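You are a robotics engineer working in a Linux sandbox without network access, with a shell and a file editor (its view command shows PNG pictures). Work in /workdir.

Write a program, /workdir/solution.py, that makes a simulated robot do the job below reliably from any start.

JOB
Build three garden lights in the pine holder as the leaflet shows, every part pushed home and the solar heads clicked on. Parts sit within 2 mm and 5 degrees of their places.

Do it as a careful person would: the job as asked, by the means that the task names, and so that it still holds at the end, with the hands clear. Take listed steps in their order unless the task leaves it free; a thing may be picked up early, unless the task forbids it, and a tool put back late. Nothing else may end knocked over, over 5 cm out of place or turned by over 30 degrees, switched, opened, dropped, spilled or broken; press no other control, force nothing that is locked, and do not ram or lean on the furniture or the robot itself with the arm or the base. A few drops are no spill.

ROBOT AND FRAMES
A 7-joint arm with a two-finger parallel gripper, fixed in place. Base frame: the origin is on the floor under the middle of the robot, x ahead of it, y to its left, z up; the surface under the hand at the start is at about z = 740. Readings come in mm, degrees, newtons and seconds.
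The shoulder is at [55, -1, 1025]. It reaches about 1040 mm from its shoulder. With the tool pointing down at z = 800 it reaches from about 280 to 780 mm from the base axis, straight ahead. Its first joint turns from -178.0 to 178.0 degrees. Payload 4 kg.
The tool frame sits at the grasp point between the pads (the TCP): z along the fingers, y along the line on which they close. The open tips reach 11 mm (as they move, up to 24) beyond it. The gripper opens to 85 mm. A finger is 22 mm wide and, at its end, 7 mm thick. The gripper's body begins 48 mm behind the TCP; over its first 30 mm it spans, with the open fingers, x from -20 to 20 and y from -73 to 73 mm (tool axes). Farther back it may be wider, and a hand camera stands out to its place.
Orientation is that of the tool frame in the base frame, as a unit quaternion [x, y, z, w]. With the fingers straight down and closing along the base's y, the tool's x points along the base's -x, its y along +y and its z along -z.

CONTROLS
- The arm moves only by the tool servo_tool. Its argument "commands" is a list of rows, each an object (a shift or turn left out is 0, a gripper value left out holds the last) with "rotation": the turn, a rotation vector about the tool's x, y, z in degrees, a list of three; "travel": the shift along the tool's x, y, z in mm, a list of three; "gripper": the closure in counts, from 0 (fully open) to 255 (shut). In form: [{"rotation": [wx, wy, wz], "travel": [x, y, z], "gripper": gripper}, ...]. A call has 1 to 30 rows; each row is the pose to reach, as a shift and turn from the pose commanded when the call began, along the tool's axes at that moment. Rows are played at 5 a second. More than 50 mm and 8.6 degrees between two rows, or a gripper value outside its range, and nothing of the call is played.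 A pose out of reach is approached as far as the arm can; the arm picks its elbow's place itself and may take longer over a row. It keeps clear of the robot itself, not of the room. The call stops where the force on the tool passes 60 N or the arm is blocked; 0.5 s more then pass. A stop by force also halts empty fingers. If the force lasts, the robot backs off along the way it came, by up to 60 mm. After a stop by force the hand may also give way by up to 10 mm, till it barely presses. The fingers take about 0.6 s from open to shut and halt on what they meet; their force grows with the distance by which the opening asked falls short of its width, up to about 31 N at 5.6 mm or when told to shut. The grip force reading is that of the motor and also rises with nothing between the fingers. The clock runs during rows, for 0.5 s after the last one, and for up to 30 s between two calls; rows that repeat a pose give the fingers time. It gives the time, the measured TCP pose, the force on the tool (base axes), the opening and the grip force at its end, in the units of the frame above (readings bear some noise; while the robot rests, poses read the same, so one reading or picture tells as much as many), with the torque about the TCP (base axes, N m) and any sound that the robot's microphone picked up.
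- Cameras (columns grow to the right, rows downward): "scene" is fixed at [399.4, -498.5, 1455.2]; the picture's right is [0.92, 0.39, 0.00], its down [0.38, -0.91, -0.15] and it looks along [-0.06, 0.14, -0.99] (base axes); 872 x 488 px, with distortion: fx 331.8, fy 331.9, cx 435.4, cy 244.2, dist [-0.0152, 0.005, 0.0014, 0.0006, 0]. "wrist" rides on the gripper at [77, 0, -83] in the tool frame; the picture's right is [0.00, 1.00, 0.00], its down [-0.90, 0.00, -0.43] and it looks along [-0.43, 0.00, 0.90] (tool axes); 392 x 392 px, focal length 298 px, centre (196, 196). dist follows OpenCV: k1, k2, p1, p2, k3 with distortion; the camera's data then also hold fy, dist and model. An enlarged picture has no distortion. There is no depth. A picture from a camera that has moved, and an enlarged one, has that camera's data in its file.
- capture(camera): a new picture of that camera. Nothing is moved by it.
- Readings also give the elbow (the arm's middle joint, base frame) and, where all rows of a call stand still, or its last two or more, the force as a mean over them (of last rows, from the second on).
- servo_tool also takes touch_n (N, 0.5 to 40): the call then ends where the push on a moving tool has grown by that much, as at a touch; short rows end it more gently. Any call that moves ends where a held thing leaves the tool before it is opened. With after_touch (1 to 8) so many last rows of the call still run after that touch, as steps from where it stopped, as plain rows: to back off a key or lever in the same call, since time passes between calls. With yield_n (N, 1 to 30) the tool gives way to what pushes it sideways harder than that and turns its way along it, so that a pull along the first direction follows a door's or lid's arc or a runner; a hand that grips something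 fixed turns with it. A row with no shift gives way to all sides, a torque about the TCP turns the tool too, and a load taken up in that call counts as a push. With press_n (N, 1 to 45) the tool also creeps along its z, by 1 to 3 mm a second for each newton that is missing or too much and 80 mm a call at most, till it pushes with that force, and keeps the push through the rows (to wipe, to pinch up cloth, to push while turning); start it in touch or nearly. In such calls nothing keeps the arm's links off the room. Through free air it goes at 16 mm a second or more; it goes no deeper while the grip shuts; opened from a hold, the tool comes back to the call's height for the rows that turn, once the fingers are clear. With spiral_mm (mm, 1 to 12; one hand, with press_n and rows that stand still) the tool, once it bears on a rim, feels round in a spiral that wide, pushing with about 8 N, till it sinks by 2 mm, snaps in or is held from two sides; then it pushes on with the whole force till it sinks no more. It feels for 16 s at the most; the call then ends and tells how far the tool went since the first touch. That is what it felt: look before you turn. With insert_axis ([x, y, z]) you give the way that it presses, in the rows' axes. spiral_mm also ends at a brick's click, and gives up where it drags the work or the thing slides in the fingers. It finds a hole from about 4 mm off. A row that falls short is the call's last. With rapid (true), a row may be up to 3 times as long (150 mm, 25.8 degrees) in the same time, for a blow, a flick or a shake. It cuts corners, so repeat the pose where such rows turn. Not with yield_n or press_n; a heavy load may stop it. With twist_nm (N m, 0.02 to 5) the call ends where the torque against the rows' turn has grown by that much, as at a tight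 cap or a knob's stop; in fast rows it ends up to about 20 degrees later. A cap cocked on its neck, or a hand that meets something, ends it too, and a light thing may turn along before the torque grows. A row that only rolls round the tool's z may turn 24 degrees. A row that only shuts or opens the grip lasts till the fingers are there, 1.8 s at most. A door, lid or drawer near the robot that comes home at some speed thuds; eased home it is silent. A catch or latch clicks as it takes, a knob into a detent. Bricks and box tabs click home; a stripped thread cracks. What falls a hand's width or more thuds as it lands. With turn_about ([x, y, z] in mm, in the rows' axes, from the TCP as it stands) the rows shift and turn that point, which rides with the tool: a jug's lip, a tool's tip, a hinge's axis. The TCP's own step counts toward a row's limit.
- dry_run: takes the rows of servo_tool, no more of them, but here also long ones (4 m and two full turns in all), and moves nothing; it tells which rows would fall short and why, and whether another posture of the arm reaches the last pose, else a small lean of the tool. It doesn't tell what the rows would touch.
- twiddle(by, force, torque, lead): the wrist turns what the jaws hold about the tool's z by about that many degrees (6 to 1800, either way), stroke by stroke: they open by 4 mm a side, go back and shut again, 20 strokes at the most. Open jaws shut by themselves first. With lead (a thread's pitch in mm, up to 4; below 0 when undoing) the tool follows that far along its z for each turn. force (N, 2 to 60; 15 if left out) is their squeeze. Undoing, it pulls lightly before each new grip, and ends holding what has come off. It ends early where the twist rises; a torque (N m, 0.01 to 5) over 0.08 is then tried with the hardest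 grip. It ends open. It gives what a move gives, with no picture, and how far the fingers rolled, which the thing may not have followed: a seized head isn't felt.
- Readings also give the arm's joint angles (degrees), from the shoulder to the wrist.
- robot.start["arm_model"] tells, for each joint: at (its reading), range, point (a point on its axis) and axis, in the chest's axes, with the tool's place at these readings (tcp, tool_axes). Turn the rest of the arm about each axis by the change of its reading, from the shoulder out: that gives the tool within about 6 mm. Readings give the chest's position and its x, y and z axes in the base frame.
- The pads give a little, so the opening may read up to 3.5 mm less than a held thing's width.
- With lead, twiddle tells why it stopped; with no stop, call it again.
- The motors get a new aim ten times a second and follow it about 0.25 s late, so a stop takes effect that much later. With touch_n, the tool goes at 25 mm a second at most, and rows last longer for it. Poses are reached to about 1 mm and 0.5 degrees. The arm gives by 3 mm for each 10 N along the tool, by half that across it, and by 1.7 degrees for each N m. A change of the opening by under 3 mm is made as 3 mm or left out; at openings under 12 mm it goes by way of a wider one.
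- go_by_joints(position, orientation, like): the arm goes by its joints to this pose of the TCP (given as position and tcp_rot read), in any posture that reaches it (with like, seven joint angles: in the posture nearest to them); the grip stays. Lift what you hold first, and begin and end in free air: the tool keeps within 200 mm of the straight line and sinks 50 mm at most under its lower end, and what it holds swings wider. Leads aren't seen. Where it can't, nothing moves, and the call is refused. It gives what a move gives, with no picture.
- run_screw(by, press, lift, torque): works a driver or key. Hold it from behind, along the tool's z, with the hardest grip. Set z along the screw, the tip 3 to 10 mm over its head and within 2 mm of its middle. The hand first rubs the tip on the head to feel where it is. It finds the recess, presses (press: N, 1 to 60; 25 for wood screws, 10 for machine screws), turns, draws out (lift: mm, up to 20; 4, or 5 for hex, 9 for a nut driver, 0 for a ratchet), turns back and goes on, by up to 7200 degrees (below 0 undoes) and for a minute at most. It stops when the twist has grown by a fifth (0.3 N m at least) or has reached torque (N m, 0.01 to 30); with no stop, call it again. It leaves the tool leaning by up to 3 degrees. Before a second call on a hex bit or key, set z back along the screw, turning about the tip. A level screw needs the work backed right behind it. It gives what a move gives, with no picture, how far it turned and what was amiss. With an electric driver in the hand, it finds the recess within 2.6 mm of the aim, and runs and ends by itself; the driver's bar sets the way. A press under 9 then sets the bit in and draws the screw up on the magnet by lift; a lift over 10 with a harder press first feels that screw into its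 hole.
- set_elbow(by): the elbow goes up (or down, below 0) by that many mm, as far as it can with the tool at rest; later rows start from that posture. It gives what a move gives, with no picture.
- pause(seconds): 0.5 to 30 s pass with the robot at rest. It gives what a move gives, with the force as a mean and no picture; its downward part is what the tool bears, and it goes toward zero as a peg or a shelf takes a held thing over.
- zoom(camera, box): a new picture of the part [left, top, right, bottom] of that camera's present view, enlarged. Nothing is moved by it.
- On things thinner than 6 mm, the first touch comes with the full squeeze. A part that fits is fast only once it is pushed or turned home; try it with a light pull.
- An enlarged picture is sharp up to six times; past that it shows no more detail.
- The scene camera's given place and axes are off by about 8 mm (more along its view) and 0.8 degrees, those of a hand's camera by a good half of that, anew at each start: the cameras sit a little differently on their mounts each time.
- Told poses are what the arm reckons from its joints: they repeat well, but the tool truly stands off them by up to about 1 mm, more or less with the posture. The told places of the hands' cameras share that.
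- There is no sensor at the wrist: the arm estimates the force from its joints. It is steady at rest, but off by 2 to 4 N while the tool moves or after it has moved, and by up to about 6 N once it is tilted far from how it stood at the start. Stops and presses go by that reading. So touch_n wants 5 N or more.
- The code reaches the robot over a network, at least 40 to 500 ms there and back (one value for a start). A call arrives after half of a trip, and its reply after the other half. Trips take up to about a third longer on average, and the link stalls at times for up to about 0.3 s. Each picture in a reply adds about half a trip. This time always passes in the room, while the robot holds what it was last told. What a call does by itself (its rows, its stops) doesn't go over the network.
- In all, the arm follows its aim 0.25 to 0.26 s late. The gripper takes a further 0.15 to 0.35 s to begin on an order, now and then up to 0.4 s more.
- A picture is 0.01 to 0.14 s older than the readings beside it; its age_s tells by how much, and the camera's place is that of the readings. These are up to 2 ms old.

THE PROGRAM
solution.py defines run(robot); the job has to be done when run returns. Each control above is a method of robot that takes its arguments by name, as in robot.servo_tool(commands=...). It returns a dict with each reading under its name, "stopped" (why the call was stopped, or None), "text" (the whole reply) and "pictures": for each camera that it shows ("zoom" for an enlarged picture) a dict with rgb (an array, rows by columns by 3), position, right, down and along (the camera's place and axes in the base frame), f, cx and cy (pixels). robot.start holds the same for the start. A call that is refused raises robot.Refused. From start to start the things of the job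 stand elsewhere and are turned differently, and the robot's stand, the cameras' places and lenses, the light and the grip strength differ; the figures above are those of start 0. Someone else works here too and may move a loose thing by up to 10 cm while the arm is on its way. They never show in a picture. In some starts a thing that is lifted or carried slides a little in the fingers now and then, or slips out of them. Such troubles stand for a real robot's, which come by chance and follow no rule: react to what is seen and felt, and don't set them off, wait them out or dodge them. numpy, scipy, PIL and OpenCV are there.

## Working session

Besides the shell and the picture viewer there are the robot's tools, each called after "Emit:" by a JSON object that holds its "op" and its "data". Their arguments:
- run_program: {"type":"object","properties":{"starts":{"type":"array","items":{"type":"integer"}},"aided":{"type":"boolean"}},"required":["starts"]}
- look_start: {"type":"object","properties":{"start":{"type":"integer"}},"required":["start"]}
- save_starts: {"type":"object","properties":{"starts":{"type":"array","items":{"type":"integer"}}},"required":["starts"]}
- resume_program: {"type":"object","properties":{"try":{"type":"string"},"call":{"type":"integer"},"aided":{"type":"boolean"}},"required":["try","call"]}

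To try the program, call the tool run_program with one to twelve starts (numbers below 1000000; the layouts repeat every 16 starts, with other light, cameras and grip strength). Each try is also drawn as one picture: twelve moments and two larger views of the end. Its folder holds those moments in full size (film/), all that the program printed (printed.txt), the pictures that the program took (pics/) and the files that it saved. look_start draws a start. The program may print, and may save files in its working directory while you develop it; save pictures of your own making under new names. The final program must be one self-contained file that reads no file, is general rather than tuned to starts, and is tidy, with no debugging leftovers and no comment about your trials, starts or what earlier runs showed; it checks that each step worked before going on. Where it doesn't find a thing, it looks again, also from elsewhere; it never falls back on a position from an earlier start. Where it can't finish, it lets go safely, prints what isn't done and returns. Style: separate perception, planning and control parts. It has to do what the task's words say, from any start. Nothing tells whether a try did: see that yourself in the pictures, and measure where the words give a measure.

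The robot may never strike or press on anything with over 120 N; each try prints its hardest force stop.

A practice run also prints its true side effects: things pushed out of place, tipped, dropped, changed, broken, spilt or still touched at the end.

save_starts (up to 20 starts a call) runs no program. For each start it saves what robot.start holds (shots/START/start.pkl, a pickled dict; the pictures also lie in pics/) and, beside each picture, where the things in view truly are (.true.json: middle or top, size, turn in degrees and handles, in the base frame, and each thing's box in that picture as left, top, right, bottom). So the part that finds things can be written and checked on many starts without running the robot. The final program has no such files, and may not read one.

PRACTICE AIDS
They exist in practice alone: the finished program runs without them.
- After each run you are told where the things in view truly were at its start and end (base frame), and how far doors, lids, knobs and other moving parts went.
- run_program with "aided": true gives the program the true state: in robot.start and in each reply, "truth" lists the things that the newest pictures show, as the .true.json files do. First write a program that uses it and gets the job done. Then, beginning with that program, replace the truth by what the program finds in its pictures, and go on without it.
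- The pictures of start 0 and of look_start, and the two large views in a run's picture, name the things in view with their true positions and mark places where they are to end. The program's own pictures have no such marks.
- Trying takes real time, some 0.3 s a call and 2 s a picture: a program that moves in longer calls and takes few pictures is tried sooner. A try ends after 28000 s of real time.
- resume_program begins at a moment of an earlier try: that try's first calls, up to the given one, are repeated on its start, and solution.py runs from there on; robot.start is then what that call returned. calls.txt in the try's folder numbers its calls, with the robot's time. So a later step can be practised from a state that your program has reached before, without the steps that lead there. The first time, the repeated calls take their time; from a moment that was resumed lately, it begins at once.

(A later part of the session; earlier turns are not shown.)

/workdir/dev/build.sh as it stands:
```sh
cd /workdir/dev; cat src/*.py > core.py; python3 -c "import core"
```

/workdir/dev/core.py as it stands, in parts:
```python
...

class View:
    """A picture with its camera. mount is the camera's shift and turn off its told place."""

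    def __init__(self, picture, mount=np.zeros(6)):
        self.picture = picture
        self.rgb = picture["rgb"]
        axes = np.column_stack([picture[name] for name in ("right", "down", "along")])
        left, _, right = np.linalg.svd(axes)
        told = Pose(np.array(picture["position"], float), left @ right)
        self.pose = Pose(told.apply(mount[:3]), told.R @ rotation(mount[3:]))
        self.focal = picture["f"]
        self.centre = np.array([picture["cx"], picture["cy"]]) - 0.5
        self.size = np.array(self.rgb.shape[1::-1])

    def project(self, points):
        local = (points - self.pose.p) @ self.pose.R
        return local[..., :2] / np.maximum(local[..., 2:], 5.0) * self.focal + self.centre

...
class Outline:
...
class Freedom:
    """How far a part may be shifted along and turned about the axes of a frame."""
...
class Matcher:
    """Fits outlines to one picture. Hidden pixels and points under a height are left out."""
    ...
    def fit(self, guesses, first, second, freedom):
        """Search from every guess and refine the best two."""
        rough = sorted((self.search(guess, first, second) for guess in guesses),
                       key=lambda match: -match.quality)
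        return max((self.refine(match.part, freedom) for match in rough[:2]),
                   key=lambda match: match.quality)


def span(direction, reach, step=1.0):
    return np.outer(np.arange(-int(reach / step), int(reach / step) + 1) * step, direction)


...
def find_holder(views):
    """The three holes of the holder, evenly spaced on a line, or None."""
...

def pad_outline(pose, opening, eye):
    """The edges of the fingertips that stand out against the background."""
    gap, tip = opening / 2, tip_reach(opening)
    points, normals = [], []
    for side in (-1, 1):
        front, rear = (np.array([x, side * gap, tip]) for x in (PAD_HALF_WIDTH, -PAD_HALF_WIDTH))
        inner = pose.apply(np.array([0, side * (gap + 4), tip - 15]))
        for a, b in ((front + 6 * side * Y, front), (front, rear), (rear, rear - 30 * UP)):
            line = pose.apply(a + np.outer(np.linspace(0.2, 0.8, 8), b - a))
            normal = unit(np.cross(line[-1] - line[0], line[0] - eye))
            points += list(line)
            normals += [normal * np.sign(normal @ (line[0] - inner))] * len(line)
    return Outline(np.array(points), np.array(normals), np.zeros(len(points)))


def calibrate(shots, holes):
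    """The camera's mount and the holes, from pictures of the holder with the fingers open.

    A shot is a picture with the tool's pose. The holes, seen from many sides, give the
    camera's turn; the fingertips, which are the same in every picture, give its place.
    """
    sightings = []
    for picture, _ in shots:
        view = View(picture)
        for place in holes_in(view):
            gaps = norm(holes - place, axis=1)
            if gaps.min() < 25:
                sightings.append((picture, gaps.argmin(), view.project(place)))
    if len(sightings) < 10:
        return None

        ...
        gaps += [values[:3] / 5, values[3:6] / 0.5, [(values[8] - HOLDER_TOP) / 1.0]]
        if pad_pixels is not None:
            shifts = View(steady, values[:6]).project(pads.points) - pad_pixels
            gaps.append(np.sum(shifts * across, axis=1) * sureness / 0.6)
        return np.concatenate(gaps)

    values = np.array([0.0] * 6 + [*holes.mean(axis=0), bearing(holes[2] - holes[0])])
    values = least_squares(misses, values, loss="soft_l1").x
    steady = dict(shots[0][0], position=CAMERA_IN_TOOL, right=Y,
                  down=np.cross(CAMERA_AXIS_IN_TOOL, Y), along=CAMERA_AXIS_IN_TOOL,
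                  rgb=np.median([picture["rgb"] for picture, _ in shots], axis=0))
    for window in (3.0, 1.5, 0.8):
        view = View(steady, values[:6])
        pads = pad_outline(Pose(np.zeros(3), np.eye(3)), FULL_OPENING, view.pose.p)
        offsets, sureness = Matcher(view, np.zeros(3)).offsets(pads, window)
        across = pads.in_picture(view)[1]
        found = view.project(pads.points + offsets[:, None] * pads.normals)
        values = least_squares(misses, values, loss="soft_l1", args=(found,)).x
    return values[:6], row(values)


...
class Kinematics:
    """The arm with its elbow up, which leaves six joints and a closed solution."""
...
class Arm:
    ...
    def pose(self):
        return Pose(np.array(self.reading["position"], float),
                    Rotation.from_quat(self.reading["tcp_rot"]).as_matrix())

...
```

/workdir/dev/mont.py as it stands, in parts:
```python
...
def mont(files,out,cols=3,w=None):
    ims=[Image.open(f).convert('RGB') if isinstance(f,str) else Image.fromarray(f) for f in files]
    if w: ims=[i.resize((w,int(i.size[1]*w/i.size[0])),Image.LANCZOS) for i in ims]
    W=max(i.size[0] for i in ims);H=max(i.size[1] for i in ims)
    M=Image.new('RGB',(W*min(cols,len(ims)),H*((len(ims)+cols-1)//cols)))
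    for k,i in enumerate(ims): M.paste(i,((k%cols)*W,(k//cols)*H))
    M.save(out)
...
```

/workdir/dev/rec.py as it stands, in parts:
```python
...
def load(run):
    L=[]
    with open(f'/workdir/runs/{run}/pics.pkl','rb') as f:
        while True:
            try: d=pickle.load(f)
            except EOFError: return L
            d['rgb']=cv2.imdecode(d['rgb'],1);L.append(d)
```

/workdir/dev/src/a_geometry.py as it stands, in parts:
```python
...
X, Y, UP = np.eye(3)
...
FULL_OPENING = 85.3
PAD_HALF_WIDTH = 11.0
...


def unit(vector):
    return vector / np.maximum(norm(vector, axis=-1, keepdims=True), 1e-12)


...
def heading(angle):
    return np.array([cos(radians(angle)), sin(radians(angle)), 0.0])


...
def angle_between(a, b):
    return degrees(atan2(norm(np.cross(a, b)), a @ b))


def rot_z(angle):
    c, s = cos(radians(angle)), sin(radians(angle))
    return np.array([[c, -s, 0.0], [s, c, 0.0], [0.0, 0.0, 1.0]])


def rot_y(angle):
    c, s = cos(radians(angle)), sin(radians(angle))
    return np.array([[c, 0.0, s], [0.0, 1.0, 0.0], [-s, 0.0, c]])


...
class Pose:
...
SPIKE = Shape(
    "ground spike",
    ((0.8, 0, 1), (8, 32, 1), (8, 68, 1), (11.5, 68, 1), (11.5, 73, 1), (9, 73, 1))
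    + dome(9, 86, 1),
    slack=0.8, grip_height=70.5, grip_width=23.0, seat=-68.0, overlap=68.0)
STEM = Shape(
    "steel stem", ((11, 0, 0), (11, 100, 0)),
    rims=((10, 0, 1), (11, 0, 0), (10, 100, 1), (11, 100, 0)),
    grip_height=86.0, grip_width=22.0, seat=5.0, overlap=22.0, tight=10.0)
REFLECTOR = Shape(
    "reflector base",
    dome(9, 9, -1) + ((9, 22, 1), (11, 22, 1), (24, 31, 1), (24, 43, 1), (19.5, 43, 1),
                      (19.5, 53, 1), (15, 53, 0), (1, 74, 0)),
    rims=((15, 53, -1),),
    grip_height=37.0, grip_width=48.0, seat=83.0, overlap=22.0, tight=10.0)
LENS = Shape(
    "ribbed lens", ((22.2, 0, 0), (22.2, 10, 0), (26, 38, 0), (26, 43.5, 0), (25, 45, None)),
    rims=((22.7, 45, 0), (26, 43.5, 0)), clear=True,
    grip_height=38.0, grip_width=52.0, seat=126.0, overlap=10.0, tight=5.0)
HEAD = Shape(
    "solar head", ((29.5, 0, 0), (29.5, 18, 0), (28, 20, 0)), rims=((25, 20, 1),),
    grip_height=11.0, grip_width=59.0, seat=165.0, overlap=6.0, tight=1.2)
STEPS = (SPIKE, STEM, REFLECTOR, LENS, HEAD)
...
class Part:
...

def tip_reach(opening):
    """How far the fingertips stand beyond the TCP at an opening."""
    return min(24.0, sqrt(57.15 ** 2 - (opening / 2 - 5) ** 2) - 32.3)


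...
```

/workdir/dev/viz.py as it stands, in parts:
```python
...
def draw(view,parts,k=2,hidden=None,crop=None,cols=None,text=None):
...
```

View /tmp/m.png

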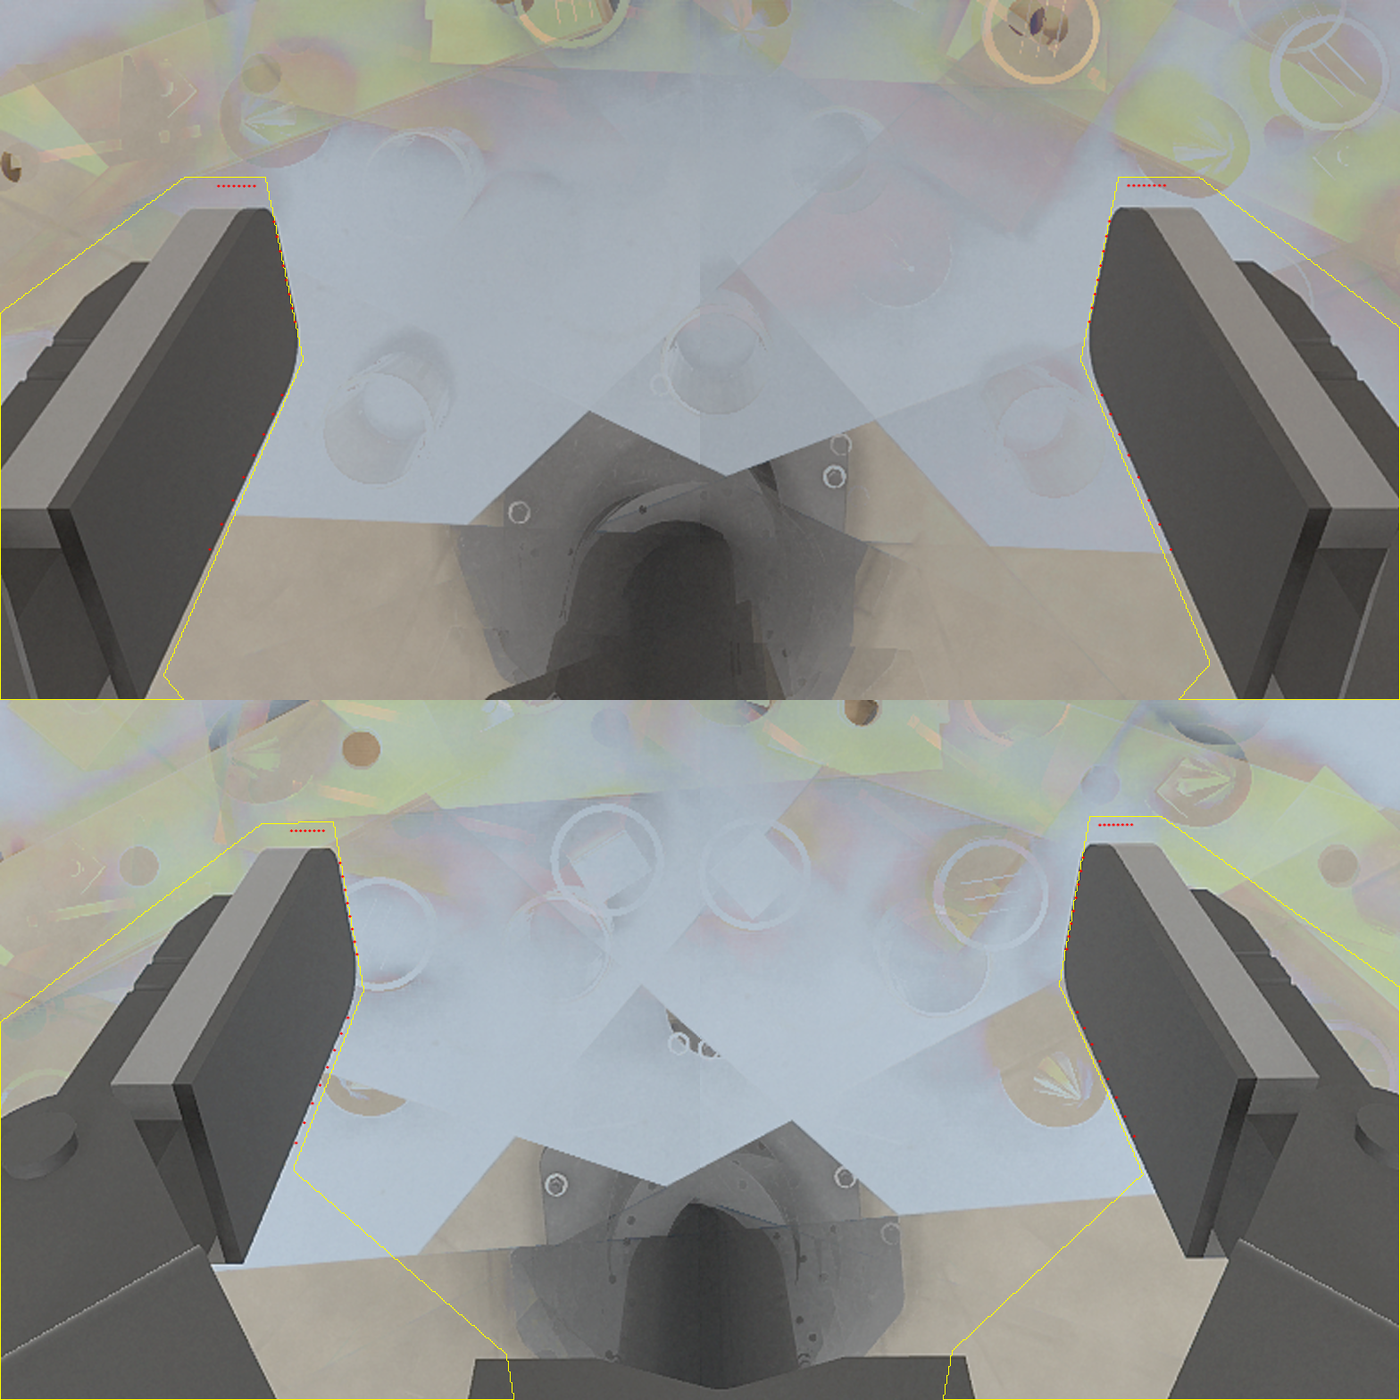

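```bash
cd /workdir/dev; python3 - <<'E'
p='src/b_perception.py';s=open(p).read()
a=s.index('def pad_outline');b=s.index('def calibrate')
s=s[:a]+'''def pad_outline(eye):
    """The edges of the open fingertips that stand out against the background (tool frame)."""
    gap, tip = FULL_OPENING / 2, tip_reach(FULL_OPENING)
    edges = (((10, gap + 1, tip - 2.3), (10, gap + 6, tip - 2.3)), ((5, gap, tip), (-5, gap, tip)),
             ((-PAD_HALF_WIDTH, gap, tip - 7), (-PAD_HALF_WIDTH, gap, tip - 27)))
    points, normals = [], []
    for side, (first, last) in product((-1, 1), edges):
        line = np.linspace(first, last, 8) * (1, side, 1)
        normal = unit(np.cross(line[-1] - line[0], line[0] - eye))
        outwards = np.sign(normal @ (line[0] - (0, side * (gap + 4), tip - 15)))
        points += list(line)
        normals += [outwards * normal] * len(line)
    return Outline(np.array(points), np.array(normals), np.zeros(len(points)))


'''+s[b:]
s=s.replace("pad_outline(Pose(np.zeros(3), np.eye(3)), FULL_OPENING, view.pose.p)","pad_outline(view.pose.p)")
s=s.replace("def calibrate(shots, holes):","def calibrate(pictures, holes):").replace("""    A shot is a picture with the tool's pose. The holes, seen from many sides, give the
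    camera's turn; the fingertips, which are the same in every picture, give its place.""","""    The holes, seen from many sides, give the camera's turn; the fingertips, which are the
    same in every picture, give its place.""").replace("for picture, _ in shots","for picture in pictures").replace("shots[0][0]","pictures[0]")
s=s.replace("""    steady = dict(pictures[0], position=CAMERA_IN_TOOL, right=Y,
                  down=np.cross(CAMERA_AXIS_IN_TOOL, Y), along=CAMERA_AXIS_IN_TOOL,
""","""    steady = dict(pictures[0], position=CAMERA.p, **dict(zip(CAMERA_AXES, CAMERA.R.T)),
""").replace('''for name in ("right", "down", "along")''','for name in CAMERA_AXES').replace('''class View:''','''CAMERA_AXES = ("right", "down", "along")


class View:''')
open(p,'w').write(s)
p='src/a_geometry.py';s=open(p).read()
s=s.replace("""CAMERA_IN_TOOL = np.array([76.9, 0.0, -83.0])
CAMERA_AXIS_IN_TOOL = np.array([-0.4302, 0.0, 0.9027])
""","PAD_CORNER_RADIUS = 5.4\n")
s=s.replace('''def tip_reach(opening):''','''CAMERA = Pose(np.array([76.9, 0.0, -83.0]), rot_y(-25.48) @ rot_z(90))     # in the tool frame


def tip_reach(opening):''')
open(p,'w').write(s)
E
sh build.sh; cat > t1.py <<'E'
from core import *
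from rec import load
from mont import mont
from viz import *
import pickle,time,sys
np.set_printoptions(precision=2,suppress=True,linewidth=170)
def pose_of(d): return Pose(np.array(d['read']['position']),Rotation.from_quat(d['read']['tcp_rot']).as_matrix())
def fix(d): return dict(d,position=pose_of(d).p+View(d).pose.R@CAMERA.R.T@CAMERA.p)
RUNS=['008_start3','009_start4','009_start8','009_start10','009_start14','009_start15']
def X0(run,n): return fix(pickle.load(open(f'../runs/00{run}_start0/x_{n}.pkl','rb')))
SH={s.name:s for s in STEPS}
if __name__=='__main__':
  out={}
  for run in RUNS:
    L=[fix(d) for d in load(run)];s=int(run.split('start')[1]);st=pickle.load(open(f'../shots/{s}/start.pkl','rb'));K=Kinematics(st)
    S=[d for d in L if d['tag']=='survey'];C=[d for d in L if d['tag']=='cal']
    h=find_holder([View(d) for d in S])
    for sub in (S+C[::2],S+[C[1],C[3],C[6]],S+C):
        m,hh=calibrate(sub,h);print(run,'mount',m,hh[1])
    out[run]=(m,hh,K.shoulder)
  C=[X0(4,f'hold{i}_w') for i in range(6)];m,h=calibrate(C,find_holder([View(d) for d in C]));print(m,h);out[0]=(m,h)
  pickle.dump(out,open('/tmp/cal.pkl','wb'))
E
python3 t1.py
cat > t2.py <<'E'
from t1 import *
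m,h=pickle.load(open('/tmp/cal.pkl','rb'))[0];ims=[]
for n,sh in (('sp0',SPIKE),('sp1',SPIKE),('st0',STEM),('st1',STEM),('rf0',REFLECTOR),('rf1',REFLECTOR),('ln0',LENS),('ln1',LENS),('hd0',HEAD),('hd1',HEAD)):
    d=X0(4,n);v=View(d,m);T=[t for t in d['truth'] if t['name']==sh.name];t=min(T,key=lambda t:norm(v.project(np.array(t['centre']))-196))
    c=np.array(t['centre']);ax=UP if sh is not SPIKE else heading(t['yaw']-90)
    if ax@c>0 and sh is SPIKE: ax=-ax
    p=Part(sh,c-ax*sh.length/2,ax)
    if sh in(REFLECTOR,LENS): p.foot[2]=740
    M=Matcher(v,c);t0=time.time();r=M.fit([p],span(X,8),span(Y,8),Freedom((5,5,.5),(.5,.5,5)))
    print(n,r.quality,r.part.middle-p.middle,angle_between(r.part.axis,p.axis),M.scale,time.time()-t0)
    ims.append(draw(v,[r.part],2))
mont(ims,'/tmp/m.png',4,490)
E
python3 t2.py
```

```text
008_start3 mount [-0.32  1.83  4.44  0.24  0.15 -0.15] [ 427.   -427.55  815.22]
008_start3 mount [-0.33  1.82  4.46  0.24  0.16 -0.15] [ 427.01 -427.56  815.15]
008_start3 mount [-0.33  1.81  4.46  0.23  0.16 -0.15] [ 426.95 -427.53  815.17]
009_start4 mount [ 0.89  0.75  5.77  0.17 -0.08  0.05] [463.09 392.33 815.08]
009_start4 mount [ 0.88  0.79  5.77  0.19 -0.07  0.05] [463.15 392.43 815.03]
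009_start4 mount [ 0.88  0.77  5.78  0.18 -0.07  0.05] [463.13 392.38 815.16]
009_start8 mount [-0.09 -0.91  4.7  -0.16  0.25 -0.13] [ 428.16 -427.52  815.45]
009_start8 mount [-0.04 -0.91  4.68 -0.15  0.23 -0.12] [ 428.25 -427.42  815.53]
009_start8 mount [-0.09 -0.89  4.67 -0.14  0.26 -0.12] [ 428.18 -427.53  815.59]
009_start10 mount [-1.05  3.61 -7.35 -0.52  0.03  0.38] [604.71   0.06 815.58]
009_start10 mount [-1.1   3.56 -7.32 -0.55  0.05  0.39] [604.56  -0.05 815.61]
009_start10 mount [-1.06  3.59 -7.32 -0.54  0.02  0.37] [604.61   0.01 815.55]
009_start14 mount [ 0.93 -1.19 -1.53  0.07  0.04 -0.02] [ 427.38 -357.82  814.92]
009_start14 mount [ 0.95 -1.17 -1.52  0.09  0.04 -0.01] [ 427.36 -357.64  814.85]
009_start14 mount [ 0.95 -1.15 -1.55  0.1   0.03 -0.02] [ 427.41 -357.75  814.86]
009_start15 mount [ 0.01 -0.76 -6.81  0.29  0.44  0.41] [ 554.92 -149.74  815.08]
009_start15 mount [ 0.01 -0.75 -6.78  0.31  0.45  0.41] [ 554.95 -149.75  815.03]
009_start15 mount [ 0.01 -0.75 -6.82  0.3   0.44  0.39] [ 554.95 -149.76  815.11]
[ 3.95 -5.21 -1.31  0.41 -0.14  0.02] [[ 314.53 -540.87  815.25]
 [ 392.36 -463.14  815.25]
 [ 470.19 -385.4   815.25]]Traceback (most recent call last):
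  File "/workdir/dev/t2.py", line 4, in <module>
    d=X0(4,n);v=View(d,m);T=[t for t in d['truth'] if t['name']==sh.name];t=min(T,key=lambda t:norm(v.project(np.array(t['centre']))-196))
                                        ~^^^^^^^^^
TypeError: 'NoneType' object is not iterable
```

View /tmp/m.png

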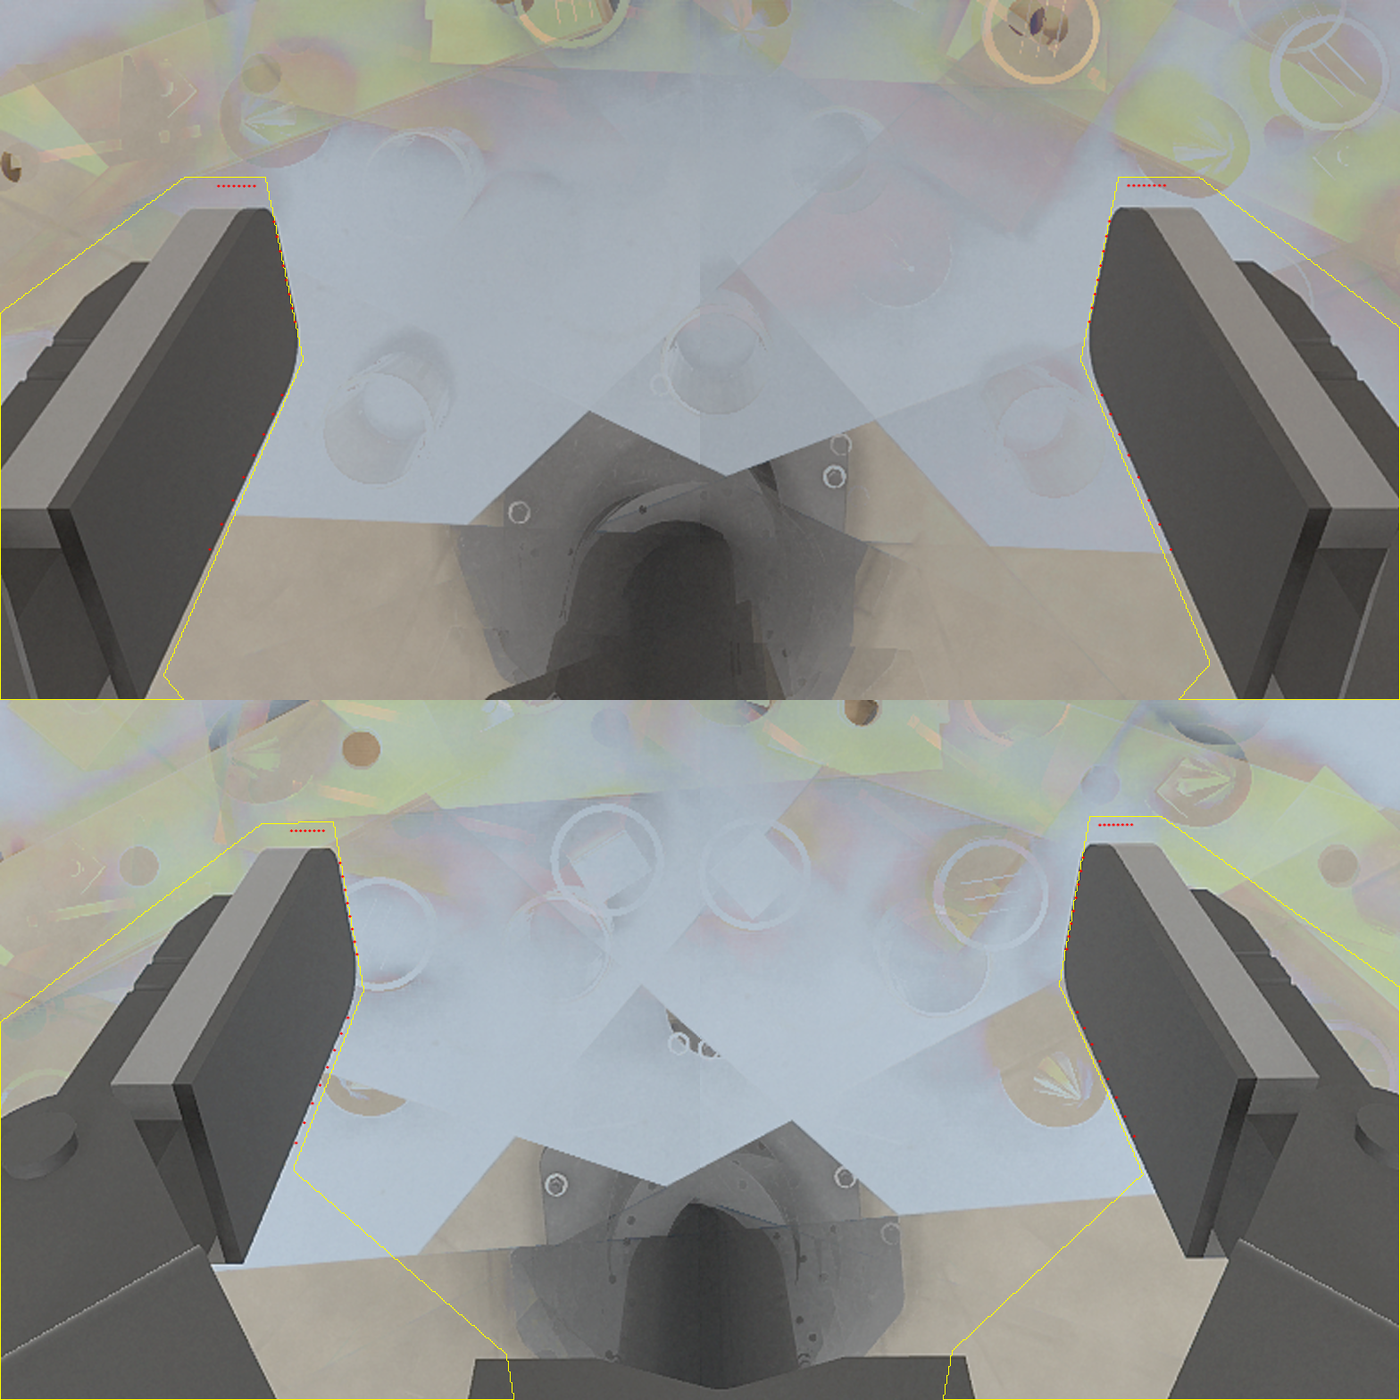

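```bash
cd /workdir/dev; ls ../shots/0/pics; python3 - <<'E'
s=open('t2.py').read()
s=s.replace("d['truth']","TR").replace("ims=[]","ims=[];import json;TR=json.load(open('../shots/0/pics/000_scene.true.json'));TR=TR if isinstance(TR,list) else [v for v in TR.values() if isinstance(v,list)][0]")
open('t2.py','w').write(s)
E
rm /tmp/m.png; python3 t2.py
```

```text
000_scene.json
000_scene.png
000_scene.true.json
000_wrist.json
000_wrist.png
000_wrist.true.json
sp0 0.9855518542315768 [-0.24 -0.41  0.28] 0.053275875118500966 3.237732100570919 0.019965410232543945
sp1 0.8867307860275795 [ 0.17 -0.06 -0.29] 0.5637592472284518 3.250566949871407 0.018556833267211914
st0 0.7272727272727273 [ 0.89  2.49 -1.06] 0.6918492755067062 2.9878034689846933 0.020372629165649414
st1 0.7466193316968237 [-0.8  -1.28  0.01] 0.9717486939841808 5.950990145515198 0.022653579711914062
rf0 0.8344526660425223 [-0.16 -0.26 -0.2 ] 0.17501063144443657 4.376610870868014 0.018201351165771484
rf1 0.9253731343283582 [-1.45 -1.32  0.33] 0.11616788028484444 4.625418792880793 0.02272939682006836
ln0 0.9901477832512315 [0.86 1.01 0.23] 0.2754052044448503 4.640589812716036 0.022728919982910156
ln1 0.9743589743589743 [1.86 0.34 1.22] 0.265631947299244 4.620109846101149 0.022153377532958984
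hd0 1.0 [-1.3   0.48 -1.85] 0.1500595840178418 5.2566405642296425 0.018258333206176758
hd1 0.9914731208786921 [ 0.03 -1.64 -0.41] 0.13581419465994926 5.5617753202803675 0.01885080337524414
```

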